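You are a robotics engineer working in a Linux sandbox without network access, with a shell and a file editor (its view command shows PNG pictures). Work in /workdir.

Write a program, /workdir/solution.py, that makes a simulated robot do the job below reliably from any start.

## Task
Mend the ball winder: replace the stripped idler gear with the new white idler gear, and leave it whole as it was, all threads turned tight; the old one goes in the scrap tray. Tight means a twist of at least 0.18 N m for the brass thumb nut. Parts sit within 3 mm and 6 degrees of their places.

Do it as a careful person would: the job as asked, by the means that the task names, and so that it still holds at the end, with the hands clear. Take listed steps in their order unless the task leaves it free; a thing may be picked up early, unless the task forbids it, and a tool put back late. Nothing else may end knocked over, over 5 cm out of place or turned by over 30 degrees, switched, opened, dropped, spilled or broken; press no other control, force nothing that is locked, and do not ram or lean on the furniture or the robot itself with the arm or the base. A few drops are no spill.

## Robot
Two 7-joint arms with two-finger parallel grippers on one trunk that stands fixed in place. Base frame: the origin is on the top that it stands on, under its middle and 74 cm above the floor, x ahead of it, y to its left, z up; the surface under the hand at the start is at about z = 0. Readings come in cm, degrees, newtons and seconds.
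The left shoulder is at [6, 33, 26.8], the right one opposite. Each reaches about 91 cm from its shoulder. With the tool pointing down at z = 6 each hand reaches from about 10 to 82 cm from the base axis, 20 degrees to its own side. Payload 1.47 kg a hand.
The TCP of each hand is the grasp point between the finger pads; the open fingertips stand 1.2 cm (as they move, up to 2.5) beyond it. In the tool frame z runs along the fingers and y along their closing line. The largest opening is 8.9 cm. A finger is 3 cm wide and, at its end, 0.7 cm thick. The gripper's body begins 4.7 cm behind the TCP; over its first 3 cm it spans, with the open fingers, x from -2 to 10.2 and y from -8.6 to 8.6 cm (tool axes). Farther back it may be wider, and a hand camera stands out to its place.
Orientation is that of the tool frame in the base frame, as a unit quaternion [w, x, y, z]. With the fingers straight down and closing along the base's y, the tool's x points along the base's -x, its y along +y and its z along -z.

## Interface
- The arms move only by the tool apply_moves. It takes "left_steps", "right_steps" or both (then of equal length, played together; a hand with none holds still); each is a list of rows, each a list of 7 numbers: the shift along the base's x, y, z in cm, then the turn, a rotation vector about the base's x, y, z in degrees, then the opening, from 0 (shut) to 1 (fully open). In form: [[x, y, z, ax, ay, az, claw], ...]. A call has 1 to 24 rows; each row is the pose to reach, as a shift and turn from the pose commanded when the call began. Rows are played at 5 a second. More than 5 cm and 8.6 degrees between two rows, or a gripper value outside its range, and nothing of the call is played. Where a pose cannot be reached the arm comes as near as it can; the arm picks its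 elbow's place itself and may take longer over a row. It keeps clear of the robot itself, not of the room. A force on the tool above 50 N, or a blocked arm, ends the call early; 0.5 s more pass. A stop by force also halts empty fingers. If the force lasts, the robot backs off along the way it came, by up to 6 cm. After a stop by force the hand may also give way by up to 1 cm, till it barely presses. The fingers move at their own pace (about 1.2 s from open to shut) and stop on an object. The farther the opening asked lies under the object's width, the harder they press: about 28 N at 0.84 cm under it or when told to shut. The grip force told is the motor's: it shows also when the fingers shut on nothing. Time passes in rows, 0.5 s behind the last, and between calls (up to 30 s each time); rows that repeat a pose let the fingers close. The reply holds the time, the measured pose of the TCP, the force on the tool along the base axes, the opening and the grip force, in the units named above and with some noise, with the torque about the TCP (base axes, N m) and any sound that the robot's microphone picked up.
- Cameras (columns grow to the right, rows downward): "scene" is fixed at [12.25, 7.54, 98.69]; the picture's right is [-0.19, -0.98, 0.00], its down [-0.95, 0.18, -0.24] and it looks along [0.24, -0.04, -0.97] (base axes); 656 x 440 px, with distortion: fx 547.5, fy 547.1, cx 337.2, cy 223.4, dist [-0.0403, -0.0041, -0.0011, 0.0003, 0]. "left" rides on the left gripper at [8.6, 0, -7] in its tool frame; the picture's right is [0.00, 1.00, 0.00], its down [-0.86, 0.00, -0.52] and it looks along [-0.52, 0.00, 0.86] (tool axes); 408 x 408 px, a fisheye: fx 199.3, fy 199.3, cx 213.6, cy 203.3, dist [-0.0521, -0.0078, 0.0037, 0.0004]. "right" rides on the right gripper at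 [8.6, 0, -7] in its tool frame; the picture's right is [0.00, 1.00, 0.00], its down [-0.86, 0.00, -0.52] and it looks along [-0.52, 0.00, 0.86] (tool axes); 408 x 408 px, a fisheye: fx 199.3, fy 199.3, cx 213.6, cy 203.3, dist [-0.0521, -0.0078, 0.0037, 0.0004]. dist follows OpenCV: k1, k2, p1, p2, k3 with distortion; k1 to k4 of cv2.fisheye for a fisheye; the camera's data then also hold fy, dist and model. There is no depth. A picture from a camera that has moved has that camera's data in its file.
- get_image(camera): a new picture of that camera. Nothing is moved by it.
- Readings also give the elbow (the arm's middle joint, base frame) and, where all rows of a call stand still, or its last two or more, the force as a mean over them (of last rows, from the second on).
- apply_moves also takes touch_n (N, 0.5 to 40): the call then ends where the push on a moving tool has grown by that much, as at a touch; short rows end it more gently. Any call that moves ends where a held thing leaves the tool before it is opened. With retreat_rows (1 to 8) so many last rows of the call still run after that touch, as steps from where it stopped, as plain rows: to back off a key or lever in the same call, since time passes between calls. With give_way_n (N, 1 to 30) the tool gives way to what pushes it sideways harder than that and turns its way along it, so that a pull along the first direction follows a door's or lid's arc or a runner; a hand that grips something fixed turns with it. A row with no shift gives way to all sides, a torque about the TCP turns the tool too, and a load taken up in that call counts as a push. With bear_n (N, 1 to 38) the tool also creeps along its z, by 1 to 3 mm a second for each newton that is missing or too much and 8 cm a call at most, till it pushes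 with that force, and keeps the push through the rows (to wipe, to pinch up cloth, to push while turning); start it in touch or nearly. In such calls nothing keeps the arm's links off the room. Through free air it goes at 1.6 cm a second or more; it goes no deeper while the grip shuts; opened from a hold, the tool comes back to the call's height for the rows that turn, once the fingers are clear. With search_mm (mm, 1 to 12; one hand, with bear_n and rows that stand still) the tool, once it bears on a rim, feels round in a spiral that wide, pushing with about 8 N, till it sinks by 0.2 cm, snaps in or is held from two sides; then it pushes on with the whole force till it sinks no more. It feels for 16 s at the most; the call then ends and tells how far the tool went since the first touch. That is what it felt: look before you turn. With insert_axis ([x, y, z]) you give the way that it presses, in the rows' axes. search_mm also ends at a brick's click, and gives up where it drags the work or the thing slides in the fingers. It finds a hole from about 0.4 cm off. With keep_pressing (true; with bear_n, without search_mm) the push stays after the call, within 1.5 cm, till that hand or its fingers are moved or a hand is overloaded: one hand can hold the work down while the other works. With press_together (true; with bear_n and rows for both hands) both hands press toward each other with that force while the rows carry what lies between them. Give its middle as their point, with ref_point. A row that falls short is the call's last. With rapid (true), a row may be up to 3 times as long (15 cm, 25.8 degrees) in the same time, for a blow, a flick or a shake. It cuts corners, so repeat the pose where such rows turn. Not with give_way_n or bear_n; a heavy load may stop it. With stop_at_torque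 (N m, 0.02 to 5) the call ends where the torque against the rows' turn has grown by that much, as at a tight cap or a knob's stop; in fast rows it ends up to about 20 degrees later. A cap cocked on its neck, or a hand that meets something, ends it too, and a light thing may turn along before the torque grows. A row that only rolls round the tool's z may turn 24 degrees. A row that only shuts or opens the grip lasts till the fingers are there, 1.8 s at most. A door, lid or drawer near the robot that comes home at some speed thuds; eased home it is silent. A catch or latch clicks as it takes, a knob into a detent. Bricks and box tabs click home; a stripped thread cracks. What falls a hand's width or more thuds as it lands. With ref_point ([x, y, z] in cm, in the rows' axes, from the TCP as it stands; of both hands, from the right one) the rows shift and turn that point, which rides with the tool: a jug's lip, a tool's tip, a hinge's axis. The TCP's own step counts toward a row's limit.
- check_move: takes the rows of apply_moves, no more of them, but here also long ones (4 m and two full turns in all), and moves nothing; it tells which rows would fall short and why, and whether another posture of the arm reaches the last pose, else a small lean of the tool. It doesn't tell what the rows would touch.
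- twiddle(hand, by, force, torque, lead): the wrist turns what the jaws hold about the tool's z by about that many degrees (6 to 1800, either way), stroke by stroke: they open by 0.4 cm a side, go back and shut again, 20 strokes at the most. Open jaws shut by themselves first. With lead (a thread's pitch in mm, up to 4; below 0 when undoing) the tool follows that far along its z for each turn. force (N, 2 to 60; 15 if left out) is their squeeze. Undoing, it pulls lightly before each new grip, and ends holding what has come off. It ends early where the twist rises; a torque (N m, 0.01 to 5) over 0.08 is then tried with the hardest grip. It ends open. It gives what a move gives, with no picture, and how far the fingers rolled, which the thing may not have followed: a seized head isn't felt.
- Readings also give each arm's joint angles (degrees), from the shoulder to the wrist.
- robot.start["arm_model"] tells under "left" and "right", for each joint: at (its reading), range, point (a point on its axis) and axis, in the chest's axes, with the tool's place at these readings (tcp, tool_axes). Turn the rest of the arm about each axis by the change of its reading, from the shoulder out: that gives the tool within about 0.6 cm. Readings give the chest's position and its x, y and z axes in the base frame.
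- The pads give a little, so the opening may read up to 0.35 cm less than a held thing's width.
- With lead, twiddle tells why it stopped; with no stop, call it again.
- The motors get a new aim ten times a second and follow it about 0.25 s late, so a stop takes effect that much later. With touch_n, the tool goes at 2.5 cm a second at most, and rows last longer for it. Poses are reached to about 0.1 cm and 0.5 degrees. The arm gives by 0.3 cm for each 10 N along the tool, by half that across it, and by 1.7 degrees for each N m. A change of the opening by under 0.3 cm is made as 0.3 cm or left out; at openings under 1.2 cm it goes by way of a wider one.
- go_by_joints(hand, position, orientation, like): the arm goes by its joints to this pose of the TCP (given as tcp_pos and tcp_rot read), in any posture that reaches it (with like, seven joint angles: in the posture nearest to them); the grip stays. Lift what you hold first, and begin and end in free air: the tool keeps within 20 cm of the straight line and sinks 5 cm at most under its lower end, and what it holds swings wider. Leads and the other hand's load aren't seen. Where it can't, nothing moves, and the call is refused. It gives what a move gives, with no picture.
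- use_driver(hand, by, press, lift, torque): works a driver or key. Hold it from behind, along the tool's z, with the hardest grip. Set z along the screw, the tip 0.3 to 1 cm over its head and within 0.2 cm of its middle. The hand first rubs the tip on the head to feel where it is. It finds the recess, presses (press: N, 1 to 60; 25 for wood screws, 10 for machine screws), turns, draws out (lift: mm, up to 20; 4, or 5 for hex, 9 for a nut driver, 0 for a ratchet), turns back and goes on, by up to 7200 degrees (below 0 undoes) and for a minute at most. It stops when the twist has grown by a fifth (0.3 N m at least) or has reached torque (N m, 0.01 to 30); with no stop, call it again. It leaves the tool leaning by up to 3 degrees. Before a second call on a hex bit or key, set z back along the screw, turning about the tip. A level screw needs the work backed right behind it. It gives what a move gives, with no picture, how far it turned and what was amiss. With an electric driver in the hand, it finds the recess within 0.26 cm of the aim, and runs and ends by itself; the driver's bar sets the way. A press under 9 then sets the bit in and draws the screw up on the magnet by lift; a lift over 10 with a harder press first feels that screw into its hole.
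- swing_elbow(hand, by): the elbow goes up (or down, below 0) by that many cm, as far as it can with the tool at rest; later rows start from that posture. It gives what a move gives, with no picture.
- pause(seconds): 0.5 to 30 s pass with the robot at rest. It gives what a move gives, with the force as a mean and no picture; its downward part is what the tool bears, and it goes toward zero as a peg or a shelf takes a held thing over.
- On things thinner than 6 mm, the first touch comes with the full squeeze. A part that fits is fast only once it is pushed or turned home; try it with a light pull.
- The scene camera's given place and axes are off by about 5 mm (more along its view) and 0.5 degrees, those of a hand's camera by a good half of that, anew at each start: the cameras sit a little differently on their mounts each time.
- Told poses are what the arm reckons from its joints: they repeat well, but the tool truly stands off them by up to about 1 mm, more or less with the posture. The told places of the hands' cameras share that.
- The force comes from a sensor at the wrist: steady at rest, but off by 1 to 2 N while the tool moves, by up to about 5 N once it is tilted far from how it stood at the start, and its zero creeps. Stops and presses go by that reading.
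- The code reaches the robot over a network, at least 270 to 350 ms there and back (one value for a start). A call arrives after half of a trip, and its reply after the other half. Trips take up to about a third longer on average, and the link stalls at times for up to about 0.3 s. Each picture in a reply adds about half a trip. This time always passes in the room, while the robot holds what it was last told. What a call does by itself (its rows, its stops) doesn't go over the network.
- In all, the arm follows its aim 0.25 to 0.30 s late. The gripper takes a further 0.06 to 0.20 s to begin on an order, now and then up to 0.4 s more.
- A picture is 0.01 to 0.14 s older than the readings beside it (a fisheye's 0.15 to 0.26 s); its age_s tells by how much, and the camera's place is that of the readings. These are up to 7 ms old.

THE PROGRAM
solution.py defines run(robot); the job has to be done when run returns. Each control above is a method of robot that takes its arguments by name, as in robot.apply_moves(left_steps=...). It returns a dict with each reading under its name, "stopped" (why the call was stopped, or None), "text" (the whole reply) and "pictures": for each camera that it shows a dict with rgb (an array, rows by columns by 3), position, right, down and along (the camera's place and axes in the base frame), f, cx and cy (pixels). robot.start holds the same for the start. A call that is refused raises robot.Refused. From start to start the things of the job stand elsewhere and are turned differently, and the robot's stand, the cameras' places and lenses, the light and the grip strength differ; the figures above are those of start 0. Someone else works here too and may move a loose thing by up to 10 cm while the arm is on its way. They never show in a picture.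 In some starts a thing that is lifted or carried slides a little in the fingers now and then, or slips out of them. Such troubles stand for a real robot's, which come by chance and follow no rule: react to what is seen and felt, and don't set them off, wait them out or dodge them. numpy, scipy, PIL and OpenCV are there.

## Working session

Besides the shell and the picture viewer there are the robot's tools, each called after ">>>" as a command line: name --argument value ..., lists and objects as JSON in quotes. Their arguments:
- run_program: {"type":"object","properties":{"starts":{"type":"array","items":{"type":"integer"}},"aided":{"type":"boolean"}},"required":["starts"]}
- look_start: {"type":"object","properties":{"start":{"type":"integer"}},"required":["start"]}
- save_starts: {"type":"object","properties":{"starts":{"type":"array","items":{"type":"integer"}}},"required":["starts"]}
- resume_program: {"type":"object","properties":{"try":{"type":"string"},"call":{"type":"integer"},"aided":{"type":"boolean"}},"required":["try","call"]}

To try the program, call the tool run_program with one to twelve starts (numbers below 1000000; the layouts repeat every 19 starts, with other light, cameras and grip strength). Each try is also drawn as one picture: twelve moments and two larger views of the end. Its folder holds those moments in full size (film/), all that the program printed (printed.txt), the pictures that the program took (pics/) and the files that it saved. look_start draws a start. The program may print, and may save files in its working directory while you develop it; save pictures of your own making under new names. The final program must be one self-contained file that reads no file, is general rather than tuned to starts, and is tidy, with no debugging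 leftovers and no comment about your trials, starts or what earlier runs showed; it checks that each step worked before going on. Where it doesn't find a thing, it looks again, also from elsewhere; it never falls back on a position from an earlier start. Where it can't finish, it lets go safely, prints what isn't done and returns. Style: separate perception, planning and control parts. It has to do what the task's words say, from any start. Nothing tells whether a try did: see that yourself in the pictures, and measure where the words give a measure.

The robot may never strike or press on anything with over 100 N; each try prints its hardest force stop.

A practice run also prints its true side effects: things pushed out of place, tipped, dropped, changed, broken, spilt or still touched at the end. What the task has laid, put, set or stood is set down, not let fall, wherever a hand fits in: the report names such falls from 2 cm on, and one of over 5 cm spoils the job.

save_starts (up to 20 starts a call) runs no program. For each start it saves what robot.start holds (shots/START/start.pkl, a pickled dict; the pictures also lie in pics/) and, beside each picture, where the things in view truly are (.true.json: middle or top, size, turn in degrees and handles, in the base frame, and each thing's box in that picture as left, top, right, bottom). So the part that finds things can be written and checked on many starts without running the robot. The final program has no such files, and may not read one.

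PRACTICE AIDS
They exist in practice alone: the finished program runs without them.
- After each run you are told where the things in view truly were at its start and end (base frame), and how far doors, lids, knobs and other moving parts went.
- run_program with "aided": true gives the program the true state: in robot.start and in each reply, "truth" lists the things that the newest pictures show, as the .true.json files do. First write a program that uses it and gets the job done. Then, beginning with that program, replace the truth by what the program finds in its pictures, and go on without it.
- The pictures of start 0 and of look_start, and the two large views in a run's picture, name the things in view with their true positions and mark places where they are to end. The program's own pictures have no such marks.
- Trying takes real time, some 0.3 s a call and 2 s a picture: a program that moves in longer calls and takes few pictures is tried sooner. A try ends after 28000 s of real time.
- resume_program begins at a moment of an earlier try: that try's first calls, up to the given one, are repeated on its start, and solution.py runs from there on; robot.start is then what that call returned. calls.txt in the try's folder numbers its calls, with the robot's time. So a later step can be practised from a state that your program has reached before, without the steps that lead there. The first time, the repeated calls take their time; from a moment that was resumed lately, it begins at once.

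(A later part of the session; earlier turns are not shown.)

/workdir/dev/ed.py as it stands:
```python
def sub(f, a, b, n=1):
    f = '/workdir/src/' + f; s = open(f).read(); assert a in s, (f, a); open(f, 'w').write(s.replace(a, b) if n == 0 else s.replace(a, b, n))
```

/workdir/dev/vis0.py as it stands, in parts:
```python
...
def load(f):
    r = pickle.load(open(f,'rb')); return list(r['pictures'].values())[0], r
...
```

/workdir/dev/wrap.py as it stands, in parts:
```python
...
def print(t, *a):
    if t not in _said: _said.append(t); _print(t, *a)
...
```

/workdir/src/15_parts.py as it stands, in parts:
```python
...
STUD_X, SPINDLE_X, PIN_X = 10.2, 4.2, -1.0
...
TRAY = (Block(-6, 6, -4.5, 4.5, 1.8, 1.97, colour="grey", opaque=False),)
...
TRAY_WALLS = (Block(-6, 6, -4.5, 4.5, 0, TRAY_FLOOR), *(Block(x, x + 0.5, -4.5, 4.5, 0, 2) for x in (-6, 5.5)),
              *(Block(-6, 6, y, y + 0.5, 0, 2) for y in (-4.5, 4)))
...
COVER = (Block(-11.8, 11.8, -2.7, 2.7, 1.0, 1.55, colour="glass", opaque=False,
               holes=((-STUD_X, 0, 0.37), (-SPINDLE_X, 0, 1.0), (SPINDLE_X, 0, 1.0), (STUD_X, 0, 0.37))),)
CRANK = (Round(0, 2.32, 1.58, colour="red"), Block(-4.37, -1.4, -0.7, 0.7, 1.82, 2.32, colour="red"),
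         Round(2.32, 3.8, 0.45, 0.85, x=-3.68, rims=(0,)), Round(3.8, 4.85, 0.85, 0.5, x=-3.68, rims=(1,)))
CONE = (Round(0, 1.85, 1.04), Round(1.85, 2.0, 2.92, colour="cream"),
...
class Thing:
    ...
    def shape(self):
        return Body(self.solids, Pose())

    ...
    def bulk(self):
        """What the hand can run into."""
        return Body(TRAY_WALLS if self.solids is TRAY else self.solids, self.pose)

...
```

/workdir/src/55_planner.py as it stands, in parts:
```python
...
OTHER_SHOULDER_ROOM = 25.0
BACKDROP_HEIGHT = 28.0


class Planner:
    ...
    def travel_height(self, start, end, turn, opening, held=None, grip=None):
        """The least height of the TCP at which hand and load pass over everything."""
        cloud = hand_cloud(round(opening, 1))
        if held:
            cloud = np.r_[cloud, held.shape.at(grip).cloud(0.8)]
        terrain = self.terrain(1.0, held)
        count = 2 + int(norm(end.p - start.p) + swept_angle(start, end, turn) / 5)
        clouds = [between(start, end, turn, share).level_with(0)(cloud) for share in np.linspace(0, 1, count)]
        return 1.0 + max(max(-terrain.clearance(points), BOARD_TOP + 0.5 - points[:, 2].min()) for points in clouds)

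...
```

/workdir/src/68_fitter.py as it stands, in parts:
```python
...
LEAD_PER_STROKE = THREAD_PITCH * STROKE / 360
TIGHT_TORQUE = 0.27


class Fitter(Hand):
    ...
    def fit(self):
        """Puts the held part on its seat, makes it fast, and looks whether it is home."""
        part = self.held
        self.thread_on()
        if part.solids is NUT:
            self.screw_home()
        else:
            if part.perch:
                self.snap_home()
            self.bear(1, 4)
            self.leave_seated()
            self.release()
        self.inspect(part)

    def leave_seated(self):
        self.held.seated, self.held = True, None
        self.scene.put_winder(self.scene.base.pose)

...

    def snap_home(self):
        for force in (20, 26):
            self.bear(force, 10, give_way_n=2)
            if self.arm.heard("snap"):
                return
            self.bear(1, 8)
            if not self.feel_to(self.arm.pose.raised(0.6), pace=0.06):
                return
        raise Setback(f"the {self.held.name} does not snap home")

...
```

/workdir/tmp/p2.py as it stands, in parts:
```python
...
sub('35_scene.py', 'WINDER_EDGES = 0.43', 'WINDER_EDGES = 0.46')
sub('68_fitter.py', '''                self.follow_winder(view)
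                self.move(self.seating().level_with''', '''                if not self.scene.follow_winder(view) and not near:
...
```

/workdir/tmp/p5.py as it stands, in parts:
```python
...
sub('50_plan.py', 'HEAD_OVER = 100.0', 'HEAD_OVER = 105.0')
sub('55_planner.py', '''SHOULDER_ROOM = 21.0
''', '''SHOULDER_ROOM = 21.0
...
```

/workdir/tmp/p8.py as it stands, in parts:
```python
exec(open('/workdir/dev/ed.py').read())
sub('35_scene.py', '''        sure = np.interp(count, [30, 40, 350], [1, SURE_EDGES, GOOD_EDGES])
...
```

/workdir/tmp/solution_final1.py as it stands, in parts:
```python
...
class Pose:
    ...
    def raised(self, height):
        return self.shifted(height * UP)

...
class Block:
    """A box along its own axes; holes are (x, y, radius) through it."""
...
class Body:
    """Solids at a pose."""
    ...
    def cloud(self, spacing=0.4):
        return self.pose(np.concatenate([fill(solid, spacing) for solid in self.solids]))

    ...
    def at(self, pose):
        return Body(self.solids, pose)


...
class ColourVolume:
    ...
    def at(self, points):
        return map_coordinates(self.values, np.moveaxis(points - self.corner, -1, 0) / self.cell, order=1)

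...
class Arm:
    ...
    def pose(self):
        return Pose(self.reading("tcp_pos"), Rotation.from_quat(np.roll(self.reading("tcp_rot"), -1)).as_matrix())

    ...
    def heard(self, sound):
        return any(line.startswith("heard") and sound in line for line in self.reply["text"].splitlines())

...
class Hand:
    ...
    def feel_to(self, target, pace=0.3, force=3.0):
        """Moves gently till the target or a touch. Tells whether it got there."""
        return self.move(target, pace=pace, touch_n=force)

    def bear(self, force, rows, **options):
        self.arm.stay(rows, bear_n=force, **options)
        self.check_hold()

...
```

```bash
cd /workdir && tail -26 runs/028_start60/calls.txt | tr '\n' ';'; echo; tail -32 runs/029_start58/log.txt | grep -v settle | cut -c1-170; cat > solution.py <<'E'
import numpy as np
def run(robot):
    def show(tag, r):
        print(tag, r["right_tcp_pos"], r["right_force"], r["right_opening"], [l for l in r["text"].splitlines() if l.startswith(("heard", "stopped"))])
    def truth():
        r = robot.get_image(camera="right")
        print([(t["name"], t["centre"], t.get("tilt"), t.get("foot_top_z")) for t in r.get("truth", []) if "winding" in t["name"] or "crank" in t["name"]])
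    show("start", robot.start); truth()
    c = robot.start["right_opening"] / 8.87
    z = [0] * 6
    show("shut", robot.apply_moves(right_steps=[z + [0]] * 2))
    show("5N", robot.apply_moves(right_steps=[z + [0]] * 6, bear_n=5, give_way_n=1))
    show("20N", robot.apply_moves(right_steps=[z + [0]] * 10, bear_n=20, give_way_n=2))
    show("ease", robot.apply_moves(right_steps=[z + [0]] * 8, bear_n=1, give_way_n=1))
    show("open", robot.apply_moves(right_steps=[z + [0.57]] * 2))
    show("rise", robot.apply_moves(right_steps=[[0, 0, k, 0, 0, 0, 0.57] for k in (1, 2, 3, 4)]))
    truth()
E
```

```text
431 877.3 s apply_moves;432 879.2 s apply_moves;433 879.6 s get_image;434 881.6 s apply_moves;435 883.5 s apply_moves;436 885.6 s apply_moves;437 886.0 s get_image;438 887.7 s apply_moves;439 888.9 s apply_moves;440 889.2 s get_image;441 890.9 s apply_moves;442 894.4 s apply_moves;443 896.0 s apply_moves;444 898.2 s apply_moves;445 901.1 s apply_moves;446 903.6 s apply_moves;447 905.2 s apply_moves;448 906.9 s apply_moves;449 908.7 s apply_moves;450 910.4 s apply_moves;451 912.0 s apply_moves;452 912.4 s get_image;453 915.2 s apply_moves;454 915.6 s get_image;455 919.3 s apply_moves;456 923.7 s apply_moves;
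#489 r t=979 4 [0.   0.   5.99 0.   0.   0.   0.  ]  p=[ 25.45 -41.84  15.22] f=89.4 tl=0.2 F=[-0.2  0.1 -0.8] T=0.02 o=3.48 j7=-90 
#490 r t=981 5 [ 9.73  9.85  0.04 -0.   -0.   -0.35  0.  ]  p=[ 35.21 -32.    15.21] f=89.1 tl=0.1 F=[ 0.  -0.3 -0.6] T=0.01 o=3.48 j7=-75 
#491 picture
   pose_in_hand cone -> moved [ 0.01 -0.04  0.03] [0. 0. 0.] [ 35.22 -32.03   7.92]  e=0.82/176 cpu=0.1
   follow_winder winder -> True [ 35.22 -27.82   0.9 ]  e=0.93/667 cpu=0.3
#492 r t=983 1 [-0.06  0.02  0.   -0.08  0.08 -0.1   0.  ]  p=[ 35.2  -32.05  15.22] f=88.9 tl=0.3 F=[-0.3  0.2 -0.7] T=0.02 o=3.48 j7=-75 
#493 r t=984 1 [-0.05  0.07 -0.43  0.08  0.08  0.14  0.  ] {'touch_n': 3.0} p=[ 35.12 -31.95  14.83] f=88.9 tl=0.3 F=[ 0.2 -0.1 -0.5] T=0.03 o=3.48 j7=-75 
#494 picture
   pose_in_hand cone -> moved [-0.02  0.03 -0.06] [0. 0. 0.] [ 35.1  -31.97   7.48]  e=0.76/176 cpu=0.1
   follow_winder winder -> True [ 35.23 -27.81   0.9 ]  e=0.92/652 cpu=0.3
#495 r t=986 1 [ 0.06 -0.05  0.    0.08  0.08  0.15  0.  ]  p=[ 35.21 -32.    14.8 ] f=89.4 tl=0.3 F=[ 0.   0.4 -0.4] T=0.04 o=3.48 j7=-75 
#496 r t=990 15 [-0.03  0.   -2.35  0.08  0.08 -0.33  0.  ] {'touch_n': 3.0} p=[ 35.17 -31.99  13.18] f=88.9 tl=0.2 F=[0.  0.3 0.5] T=0.03 o=3.48 j7=-75 stopped in row 13
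#497 r t=991 4 [0. 0. 0. 0. 0. 0. 0.]  p=[ 35.17 -31.99  13.18] f=88.9 tl=0.2 F=[-0.2  0.4 -0.1] T=0.02 o=3.48 j7=-75 
#498 r t=993 6 [0. 0. 0. 0. 0. 0. 0.] {'bear_n': 5, 'give_way_n': 1} p=[ 35.25 -32.01  13.14] f=88.9 tl=0.5 F=[-1.1  0.2  5.8] T=0.02 o=3.48 j7=-75 
#499 r t=996 10 [0. 0. 0. 0. 0. 0. 0.] {'bear_n': 20, 'give_way_n': 2} p=[ 35.25 -31.96  13.04] f=89.0 tl=0.6 F=[-1.4  1.6 20.7] T=0.03 o=3.48 j7=-76 heard: snap
#500 r t=998 4 [0. 0. 0. 0. 0. 0. 0.] {'bear_n': 1} p=[ 35.23 -31.96  13.04] f=89.0 tl=0.5 F=[ 8.5  2.9 -0.8] T=0.00 o=3.48 j7=-76 
#501 r t=1000 2 [0.   0.   0.   0.   0.   0.   0.57]  p=[ 35.24 -31.96  13.04] f=89.0 tl=0.6 F=[-0.5  0.4 -0.3] T=0.02 o=5.05 j7=-76 
#502 r t=1002 4 [0.   0.   4.   0.   0.   0.   0.57]  p=[ 34.79 -31.98  16.81] f=88.9 tl=1.6 F=[ 0.1  0.  -0.5] T=0.02 o=5.05 j7=-75 
#503 picture
   follow_winder winder -> True [ 35.23 -27.79   0.9 ]  e=0.97/632 cpu=0.3
   sits_home cone -> True [ 35.15 -31.99   5.7 ]  e=0.91/205 cpu=0.0 dz=-0.04
== checking the scrap tray
#504 r t=1006 10 [  9.69 -26.06  -4.81   0.23  -1.54  -0.     1.  ]  p=[ 44.51 -58.07  12.  ] f=89.0 tl=0.5 F=[-0.7  0.1 -0.2] T=0.02 o=8.88 j7=-131 
#505 picture
   confirm scrap tray -> True [ 44.41 -57.91   0.9 ]  e=0.91/168 cpu=0.2
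   confirm stripped gear -> True [ 44.33 -58.09   1.3 ]  e=0.85/135 cpu=0.0
== clearing the hands
#506 r t=1009 11 [ 0.  0. 16.  0.  0.  0.  1.]  p=[ 44.51 -58.04  27.99] f=89.1 tl=0.2 F=[-0.2  0.3 -0.4] T=0.02 o=8.88 j7=-119 
#507 r t=1014 17 [ -14.51    3.04    5.01    0.1     0.27 -131.61    1.  ]  p=[ 29.98 -55.03  33.01] f=-42.6 tl=0.1 F=[-0.1  0.4 -0.2] T=0.01 o=8.88 j7=13 
== clearing the hands
```

>>> resume_program --try "028_start60" --call 450 --aided true

```text
start 60: the program ran to its end; ended at 924 s after 8 calls; force stops 0; side effects: none; picture: runs/030_start60/film.png
truly, at the start (base frame, cm): drive gear middle [35.5, -18.8, 4.2], turned -90.0 degrees; cone pinion middle [35.5, -27.2, 4.2], turned -90.0 degrees; white idler gear middle [45.3, -29.1, 2.0], turned 121.0 degrees; gear cover middle [35.5, -23.0, 4.6], turned -90.0 degrees; brass thumb nut middle [35.5, -12.8, 6.2], turned -90.0 degrees; brass thumb nut middle [35.5, -33.2, 6.2], turned -90.0 degrees; winder crank middle [34.1, -18.8, 8.1], turned -90.0 degrees; winding cone middle [35.5, -27.2, 10.1], turned -90.0 degrees; stripped idler gear middle [35.5, -24.0, 3.7], turned -90.0 degrees; scrap tray top [40.8, -46.0, 1.3], turned 176.0 degrees; scrap tray middle [40.8, -46.0, 1.9], turned 176.0 degrees; ball winder base middle [35.5, -23.0, 4.0], turned -90.0 degrees; brown project board middle [38.5, -23.0, 0.5], turned -90.0 degrees; winder leaflet middle [68.4, -25.4, 13.3], turned -90.0 degrees
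truly, at the end (base frame, cm): drive gear middle [35.3, -18.9, 4.2], turned -89.0 degrees; cone pinion middle [35.4, -27.3, 4.2], turned -89.0 degrees; white idler gear middle [35.4, -24.1, 3.7], turned 122.0 degrees; gear cover middle [35.3, -23.0, 4.6], turned -89.0 degrees; brass thumb nut middle [35.2, -12.9, 6.2], turned 89.0 degrees; winder crank middle [33.9, -18.9, 8.1], turned -89.0 degrees; winding cone middle [35.4, -27.3, 10.1], turned -90.0 degrees; stripped idler gear middle [41.0, -46.2, 2.4], turned -90.0 degrees; scrap tray top [40.8, -46.0, 1.3], turned 176.0 degrees; ball winder base middle [35.3, -23.1, 4.0], turned -89.0 degrees; brown project board middle [38.5, -23.0, 0.5], turned -90.0 degrees; scrap tray middle [40.8, -46.0, 1.9], turned 176.0 degrees; winder leaflet middle [68.4, -25.4, 13.3], turned -90.0 degrees; yellow jumper middle [36.2, 38.6, 2.8], its own corners (two of the hem, then the upper outer ends) [[45.9, 37.3, 1.0], [27.7, 29.6, 0.8], [31.6, 37.0, 0.8], [35.7, 44.1, 0.9]], the middle of its top edge [37.7, 31.8, 0.6], 20% lying open; canvas basket middle [36.0, 38.4, 3.5], turned -90.0 degrees
start [35.27, -27.46, 13.14] [-0.8, -0.1, 0.7] 4.99 []
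[('winder crank', [33.9, -18.9, 8.1], 0, [5.7, 10.5]), ('winding cone', [35.3, -27.3, 10.2], 0, [5.9, 14.6])]
shut [35.28, -27.44, 13.21] [-0.7, 0.1, 0.8] 3.44 []
5N [35.35, -27.44, 13.19] [-0.5, 0.0, 4.5] 3.44 []
20N [35.4, -27.43, 13.07] [-2.1, -0.4, 17.6] 3.44 ['heard: snap']
ease [35.38, -27.45, 13.07] [-1.0, 0.4, 1.3] 3.44 []
open [35.38, -27.45, 13.06] [-0.6, 0.4, 1.2] 5.12 []
rise [35.3, -27.53, 17.12] [-0.5, 0.3, 0.8] 5.12 []
[('winder crank', [33.9, -18.9, 8.1], 0, [5.7, 10.5]), ('winding cone', [35.4, -27.3, 10.1], 0, [5.7, 14.4])]
```

```bash
cd /workdir && python3 - <<'E'
import glob
for f in sorted(glob.glob('/workdir/runs/028_start*/calls.txt')):
    L=[l.split() for l in open(f) if l[0].isdigit()]
    s=''.join('P' if l[3]=='get_image' else 'T' if l[3]=='twiddle' else '.' for l in L)
    print(f.split('/')[-2], [len(x) for x in s.split('T')[-1].split('P')][-24:])
E
```

```text
028_start52 [2, 1, 2, 2, 3, 2, 8, 2, 2, 2, 3, 2, 8, 1, 2]
028_start53 [2, 1, 2, 2, 3, 2, 8, 3, 2, 2, 3, 2, 8, 1, 2]
028_start54 [2, 1, 2, 2, 3, 2, 8, 3, 2, 2, 3, 2, 8, 1, 3]
028_start55 [2, 1, 2, 2, 3, 2, 8, 3, 2, 2, 3, 2, 8, 1, 3]
028_start56 [2, 2, 2, 2, 3, 2, 8, 3, 2, 2, 3, 2, 8, 1, 3]
028_start57 [2, 1, 2, 2, 3, 2, 8, 3, 2, 2, 3, 2, 8, 1, 3]
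028_start58 [3, 3, 1, 3, 3, 7, 3, 3, 1, 3, 3, 7, 3, 3, 1, 3, 3, 7, 3, 3, 1, 3, 3, 5]
028_start59 [2, 8, 3, 2, 1, 1, 1, 1, 1, 14, 14, 1, 1, 1, 1, 1, 1, 2, 2, 3, 2, 11, 1, 3]
028_start60 [2, 1, 2, 2, 3, 2, 8, 3, 2, 2, 3, 2, 11, 1, 2]
028_start61 [2, 1, 2, 2, 3, 2, 8, 3, 2, 2, 3, 2, 8, 1, 2]
028_start62 [2, 1, 2, 2, 3, 2, 8, 2, 2, 2, 3, 2, 8, 1, 3]
028_start63 [2, 1, 2, 2, 3, 2, 8, 3, 2, 2, 3, 2, 8, 1, 3]
```

```bash
cd /workdir && cat > solution.py <<'E'
import numpy as np
def run(robot):
    def show(tag, r):
        print(tag, r["right_tcp_pos"], r["right_force"], r["right_wrist_torque"], r["right_opening"], r["right_grasp_force"], [l for l in r["text"].splitlines() if not l.startswith(("left", "right_", "chest", "clock", "right joints"))])
    def truth():
        r = robot.get_image(camera="right")
        print([(t["name"], t["centre"], t.get("tilt"), t.get("foot_top_z")) for t in r.get("truth", []) if "winding" in t["name"] or "crank" in t["name"]])
    show("start", robot.start); truth()
    z = [0] * 6
    show("20N", robot.apply_moves(right_steps=[z + [0]] * 10, bear_n=20, give_way_n=2)); truth()
    show("26N", robot.apply_moves(right_steps=[z + [0]] * 10, bear_n=26, give_way_n=2)); truth()
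    show("ease", robot.apply_moves(right_steps=[z + [0]] * 6, bear_n=1, give_way_n=1))
    show("pull", robot.apply_moves(right_steps=[[0, 0, .06 * k, 0, 0, 0, 0] for k in range(1, 11)], touch_n=3)); truth()
    show("pull5", robot.apply_moves(right_steps=[[0, 0, .06 * k, 0, 0, 0, 0] for k in range(1, 11)], touch_n=5)); truth()
    for k in range(6):
        show("up", robot.apply_moves(right_steps=[[0, 0, .1, 0, 0, 0, 0]] * 3))
E
grep -h "'bear_n': 20\|'bear_n': 26" runs/0[12]*/log.txt | grep -v "heard: snap" | cut -c1-200 | head; grep -h "'bear_n': 20" runs/0[12]*/log.txt | wc -l;  grep -h "heard: snap" runs/0[12]*/log.txt | grep -v "'bear_n': 20" | cut -c1-200 | head; grep -ho "heard: .*" runs/*/log.txt | cut -c1-60| sort | uniq -c
```

```text
69
#422 l t=875 2 [0.   0.   0.   0.   0.   0.   0.54]  p=[30.5  11.11  8.61] f=1.5 tl=0.5 F=[0.1 0.  0.5] T=0.01 o=4.8 j7=11 heard: snap
#421 r t=826 2 [0.   0.   0.   0.   0.   0.   0.54]  p=[ 30.24 -28.68   8.62] f=-1.3 tl=0.7 F=[ 0.9 -1.2 -0.6] T=0.01 o=4.81 j7=8 heard: snap
    124 heard: pop
     71 heard: snap
      5 heard: thud
```

>>> resume_program --try "028_start60" --call 445 --aided true

```text
start 60: the program ran to its end; ended at 924 s after 16 calls; force stops 0; side effects: bw cone is still touched; picture: runs/031_start60/film.png
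truly, at the start (base frame, cm): drive gear middle [35.5, -18.8, 4.2], turned -90.0 degrees; cone pinion middle [35.5, -27.2, 4.2], turned -90.0 degrees; white idler gear middle [45.3, -29.1, 2.0], turned 121.0 degrees; gear cover middle [35.5, -23.0, 4.6], turned -90.0 degrees; brass thumb nut middle [35.5, -12.8, 6.2], turned -90.0 degrees; brass thumb nut middle [35.5, -33.2, 6.2], turned -90.0 degrees; winder crank middle [34.1, -18.8, 8.1], turned -90.0 degrees; winding cone middle [35.5, -27.2, 10.1], turned -90.0 degrees; stripped idler gear middle [35.5, -24.0, 3.7], turned -90.0 degrees; scrap tray top [40.8, -46.0, 1.3], turned 176.0 degrees; scrap tray middle [40.8, -46.0, 1.9], turned 176.0 degrees; ball winder base middle [35.5, -23.0, 4.0], turned -90.0 degrees; brown project board middle [38.5, -23.0, 0.5], turned -90.0 degrees; winder leaflet middle [68.4, -25.4, 13.3], turned -90.0 degrees
truly, at the end (base frame, cm): drive gear middle [35.1, -19.0, 4.2], turned -91.0 degrees; cone pinion middle [35.1, -27.4, 4.2], turned -91.0 degrees; white idler gear middle [35.1, -24.2, 3.7], turned 121.0 degrees; gear cover middle [35.1, -23.1, 4.6], turned -90.0 degrees; brass thumb nut middle [35.2, -13.0, 6.2], turned 87.0 degrees; winder crank middle [33.7, -19.0, 8.1], turned -90.0 degrees; winding cone middle [35.0, -27.4, 10.1], turned -91.0 degrees; stripped idler gear middle [41.0, -46.2, 2.4], turned -90.0 degrees; scrap tray top [40.8, -46.0, 1.3], turned 176.0 degrees; ball winder base middle [35.1, -23.2, 4.0], turned -91.0 degrees; brown project board middle [38.5, -23.0, 0.5], turned -90.0 degrees; scrap tray middle [40.8, -46.0, 1.9], turned 176.0 degrees; winder leaflet middle [68.4, -25.4, 13.3], turned -90.0 degrees; yellow jumper middle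 [36.2, 38.6, 2.8], its own corners (two of the hem, then the upper outer ends) [[45.9, 37.3, 1.0], [27.7, 29.6, 0.8], [31.6, 37.0, 0.8], [35.7, 44.1, 0.9]], the middle of its top edge [37.7, 31.8, 0.6], 20% lying open; canvas basket middle [36.0, 38.4, 3.5], turned -90.0 degrees
start [35.39, -27.43, 13.16] [-1.2, 1.3, 18.6] [-0.01, -0.02, -0.02] 3.44 28.5 []
[('winder crank', [33.9, -18.9, 8.1], 0, [5.7, 10.5]), ('winding cone', [35.4, -27.3, 10.2], 0, [5.8, 14.5])]
20N [35.37, -27.39, 13.08] [-1.4, 1.4, 20.8] [0.02, 0.08, 0.04] 3.44 28.0 ['heard: snap']
[('winder crank', [33.9, -18.9, 8.1], 0, [5.7, 10.5]), ('winding cone', [35.4, -27.3, 10.1], 0, [5.7, 14.4])]
26N [35.37, -27.4, 13.07] [-2.7, 0.8, 26.9] [-0.06, 0.15, 0.06] 3.44 27.6 []
[('winder crank', [33.9, -18.9, 8.1], 0, [5.7, 10.5]), ('winding cone', [35.4, -27.3, 10.1], 0, [5.7, 14.4])]
ease [35.36, -27.39, 13.07] [1.8, -0.4, 1.9] [-0.06, 0.2, 0.0] 3.44 28.0 []
pull [35.35, -27.39, 13.07] [3.1, 0.0, -0.5] [-0.05, 0.15, 0.01] 3.44 28.3 ["stopped in row 3 (right hand): the force on the tool changed by as much as was asked; the commanded pose now lies on the row's line, as far along as the tool got"]
[('winder crank', [33.9, -18.9, 8.1], 0, [5.7, 10.5]), ('winding cone', [35.4, -27.3, 10.1], 0, [5.7, 14.4])]
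pull5 [35.35, -27.39, 13.07] [1.2, 0.1, 0.4] [-0.06, -0.09, -0.03] 3.44 27.7 ["stopped in row 5 (right hand): the force on the tool changed by as much as was asked; the commanded pose now lies on the row's line, as far along as the tool got"]
[('winder crank', [33.9, -18.9, 8.1], 0, [5.7, 10.5]), ('winding cone', [35.4, -27.3, 10.1], 0, [5.7, 14.4])]
up [35.33, -27.39, 13.08] [4.7, 0.2, -2.7] [-0.04, 0.07, -0.01] 3.44 28.0 []
up [35.29, -27.41, 13.08] [5.1, 0.4, -4.5] [-0.05, -0.05, -0.01] 3.44 27.9 []
up [35.29, -27.41, 13.08] [4.8, 1.0, -6.3] [-0.03, -0.08, -0.02] 3.44 28.1 []
up [35.26, -27.42, 13.08] [5.1, 1.4, -8.2] [-0.06, -0.14, -0.04] 3.44 27.8 []
up [35.14, -27.46, 13.08] [4.4, 0.5, -9.8] [-0.02, -0.13, -0.11] 3.44 27.6 []
up [35.05, -27.49, 13.07] [3.0, -1.5, -10.8] [-0.07, -0.17, -0.11] 3.44 27.6 []
```

```bash
cd /workdir && python3 - <<'E'
exec(open('/workdir/dev/ed.py').read())
sub('68_fitter.py','''        else:
            if part.perch:
                self.snap_home()
            self.bear(1, 4)
            self.leave_seated()
''','''        else:
            if part.perch:
                self.snap_home()
            else:
                self.ease_off()
            self.leave_seated()
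''')
sub('68_fitter.py','''    def snap_home(self):
        for force in (20, 26):
            self.bear(force, 10, give_way_n=2)
            if self.arm.heard("snap"):
                return
            self.bear(1, 8)
            if not self.feel_to(self.arm.pose.raised(0.6), pace=0.06):
                return
        raise''','''    def ease_off(self):
        self.bear(1, 6, give_way_n=1)

    def snap_home(self):
        """Presses the held part, harder each time, till it is heard to snap in and does not pop out again."""
        for force in SNAP_FORCES:
            self.bear(force, 10, give_way_n=2)
            snapped = self.arm.heard("snap")
            self.ease_off()
            if snapped and not self.arm.heard("pop"):
                return
        raise''')
sub('68_fitter.py','TIGHT_TORQUE = 0.27\n','TIGHT_TORQUE = 0.27\nSNAP_FORCES = (23, 27, 31)\n')
sub('15_parts.py','''(STUD_X, 0, 0.37))),)
''','''(STUD_X, 0, 0.37))),)
COVER_WITH_LIPS = (Block(-11.8, 11.8, -2.7, 2.7, 0, 1.55),)
''')
sub('15_parts.py','''        """What the hand can run into."""
        return Body(TRAY_WALLS if self.solids is TRAY else self.solids, self.pose)''','''        """The room that it takes up."""
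        return Body({TRAY: TRAY_WALLS, COVER: COVER_WITH_LIPS}.get(self.solids, self.solids), self.pose)''')
sub('55_planner.py','held.shape.at(grip).cloud(0.8)','held.bulk.at(grip).cloud(0.8)')
sub('55_planner.py','return 1.0 + max(max(','return HEADROOM + max(max(')
sub('55_planner.py','BACKDROP_HEIGHT = 28.0\n','BACKDROP_HEIGHT = 28.0\nHEADROOM = 1.3\n')
E
python3 - <<'E'
import json,glob,numpy as np
for f in sorted(glob.glob('/workdir/shots/*/pics/*scene.true.json')):
    d=json.load(open(f)); d=d if isinstance(d,list) else d.get('things',d)
    b=[t for t in d if 'board' in t['name']]; l=[t for t in d if 'leaflet' in t['name']]
    if b and l: print(f.split('/')[3], (np.array(l[0]['centre'])-b[0]['centre']).round(1), l[0]['size'], l[0].get('tilt'), l[0]['yaw'], b[0]['size'], sorted({t['name'] for t in d if 'centre' in t and t['centre'][0]>b[0]['centre'][0]+17}-{'winder leaflet'}))
E
cat dev/lib.py | head -40; grep -n "== fitting the cover" -B3 -A3 runs/029_start58/log.txt | cut -c1-150
```

```text
0 [29.   0.  12.8] [42.0, 19.3, 26.5] 0 -90.0 [90.0, 36.0, 0.9] []
1 [29.   0.  12.8] [42.0, 19.3, 26.5] 0 -90.0 [90.0, 36.0, 0.9] []
10 [29.1  0.7 12.8] [42.0, 19.3, 26.5] 0 -90.0 [90.0, 36.0, 0.9] []
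11 [29.   0.  12.8] [42.0, 19.3, 26.5] 0 -90.0 [90.0, 36.0, 0.9] []
12 [29.6 -0.8 12.8] [42.0, 19.3, 26.5] 0 -89.0 [90.0, 36.0, 0.9] []
13 [29.6  4.4 12.8] [42.0, 19.3, 26.5] 0 -90.0 [90.0, 36.0, 0.9] []
14 [29.3  6.9 12.8] [42.0, 19.3, 26.5] 0 -91.0 [90.0, 36.0, 0.9] []
15 [29.   0.  12.8] [42.0, 19.3, 26.5] 0 -90.0 [90.0, 36.0, 0.9] []
16 [29.4  1.9 12.8] [42.0, 19.3, 26.5] 0 -90.0 [90.0, 36.0, 0.9] []
17 [29.   0.  12.8] [42.0, 19.3, 26.5] 0 -90.0 [90.0, 36.0, 0.9] []
18 [29.3  1.1 12.8] [42.0, 19.3, 26.5] 0 -90.0 [90.0, 36.0, 0.9] []
2 [29.   0.  12.8] [42.0, 19.3, 26.5] 0 -90.0 [90.0, 36.0, 0.9] []
3 [29.9 -2.4 12.8] [42.0, 19.3, 26.5] 0 -90.0 [90.0, 36.0, 0.9] []
4 [29.   0.  12.8] [42.0, 19.3, 26.5] 0 -90.0 [90.0, 36.0, 0.9] []
5 [29.5 -4.9 12.8] [42.0, 19.3, 26.5] 0 -90.0 [90.0, 36.0, 0.9] []
6 [29.4 -3.4 12.8] [42.0, 19.3, 26.5] 0 -90.0 [90.0, 36.0, 0.9] []
7 [29.   0.  12.8] [42.0, 19.3, 26.5] 0 -90.0 [90.0, 36.0, 0.9] []
8 [29.   0.  12.8] [42.0, 19.3, 26.5] 0 -90.0 [90.0, 36.0, 0.9] []
9 [29.   0.  12.8] [42.0, 19.3, 26.5] 0 -90.0 [90.0, 36.0, 0.9] []
import pickle, glob, json, sys, time, os
from PIL import Image
for _f in sorted(glob.glob('/workdir/src/*.py')): exec(compile(open(_f).read(), _f, 'exec'))
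np.set_printoptions(suppress=True, precision=2, linewidth=200)
def tool_of(pic):
    cam = Pose(pic['position'], np.c_[pic['right'], pic['down'], pic['along']])
    a = math.radians(31.2)
    return cam @ Pose([8.6,0,-7], np.c_[[0,1,0],[-math.cos(a),0,-math.sin(a)],[-math.sin(a),0,math.cos(a)]]).inverse()
def loadview(f, mount=None):
    r = pickle.load(open(f,'rb')); side, pic = list(r['pictures'].items())[0]
    o = r['read'][side+'_opening'] if 'read' in r else 8.87
    v = View(pic, Body(hand_solids(o), tool_of(pic)), mount or Pose()); v.rgb = pic['rgb']; v.truth = r.get('truth'); v.opening = o
    return v
SOL = lambda: {'ball winder base': (BASE, 0, 180), 'scrap tray': (TRAY, 0, 0), 'brass thumb nut': (NUT, 0, 0), 'gear cover': (COVER, 0, 180), 'winder crank': (CRANK, 1.4, 90),
       'winding cone': (CONE, 0, 0), 'white idler gear': (gear_solids('white'), 0, 0), 'stripped idler gear': (gear_solids('brass'), 0, 0)}
def true_bodies(truth):
    out = {}
    for t in truth:
        if t['name'] in SOL() and 'centre' in t:
            s, off, dy = SOL()[t['name']]; R = about_z(t['yaw']+dy)
            name = t['name'] + ('2' if t['name'] in out else '')
            out[name] = Body(s, Pose(at_height(t['centre'], t['foot_top_z'][0]) + R[:,0]*off, R))
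    return out
def overlay(v, bodies, others=(), scale=4, crop=True, spacing=0.15, pad=12):
    im = cv2.resize(v.rgb, None, fx=scale, fy=scale, interpolation=cv2.INTER_CUBIC)
    im = (255*(im/255.)**0.75).astype(np.uint8)
    P,T = v.outline(list(bodies), list(others), spacing); U = v.project(P)
    for u in U: cv2.circle(im, tuple(int(round(x)) for x in (u+.5)*scale-.5), 1 if scale>2 else 0, (0,255,0), -1)
    if crop and len(U):
        a = np.maximum((U.min(0)-pad)*scale,0).astype(int); b = ((U.max(0)+pad)*scale).astype(int); im = im[a[1]:b[1], a[0]:b[0]]
    return im
def tile(ims, out='/workdir/tmp/a.png', width=1600):
    x=y=h=0; pos=[]
    for i in ims:
        if x+i.shape[1]>width and x: x=0; y+=h; h=0
        pos.append((x,y)); x+=i.shape[1]+3; h=max(h,i.shape[0]+3)
    W=Image.new('RGB',(max(p[0]+i.shape[1] for p,i in zip(pos,ims)),y+h))
    for p,i in zip(pos,ims): W.paste(Image.fromarray(i),p)
    W.save(out)
349-#251 picture
350-   follow_winder winder -> True [ 35.39 -27.77   0.9 ]  e=0.79/537 cpu=0.3
351-   sits_home white gear -> True [ 35.38 -28.77   2.6 ]  e=0.78/126 cpu=0.0 dz=0.05
352:== fitting the cover
353-#252 r t=463 1 [0.   0.   0.57 0.   0.   0.   0.79]  p=[ 35.32 -28.9    9.8 ] f=89.2 tl=0.3 F=[-0.4  0.2 -0.2] T=0.01 o=7.05 j7=-78 
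354-#253 r t=466 6 [11.11 13.11  2.2   0.    0.32  0.09  0.79]  p=[ 46.45 -15.83  12.11] f=89.6 tl=0.3 F=[-0.2  0.  -0.2] T=0.01 o=7.05 j7=-67 
355-#254 picture
```

```bash
cd /workdir && ls && ls src dev && wc -l src/*.py && cat dev/build.sh
```

```text
__pycache__
dev
pics
runs
shots
solution.py
src
start0
tmp
dev:
base.py
build.sh
dims.py
drops.py
e1.py
e10.py
e2.py
e3.py
e4.py
e5.py
e6.py
e7.py
e8.py
e9.py
e_drop.py
e_reach.py
e_slip.py
ed.py
lib.py
margins.py
mkresume.py
neg.py
seq.py
sheet.py
t1.py
t10.py
t11.py
t12.py
t13.py
t2.py
t3.py
t4.py
t5.py
t6.py
t7.py
t8.py
t9.py
v1.py
v2.py
v3.py
v4.py
v5.py
v6.py
v7.py
v8.py
v9.py
vis0.py
wrap.py

src:
00_head.py
10_shapes.py
15_parts.py
20_view.py
25_fit.py
30_find.py
32_fallen.py
35_scene.py
50_plan.py
55_planner.py
60_arm.py
65_hand.py
68_fitter.py
70_job.py
   132 src/00_head.py
   134 src/10_shapes.py
   119 src/15_parts.py
   120 src/20_view.py
   111 src/25_fit.py
    82 src/30_find.py
   119 src/32_fallen.py
   239 src/35_scene.py
   157 src/50_plan.py
   228 src/55_planner.py
   125 src/60_arm.py
   327 src/65_hand.py
   152 src/68_fitter.py
   189 src/70_job.py
  2234 total
#!/bin/bash
cd /workdir
if [ "$1" = final ]; then cat src/*.py > solution.py; else cat src/*.py dev/wrap.py "$@" > solution.py; fi
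python3 -m py_compile solution.py && wc -l solution.py
```

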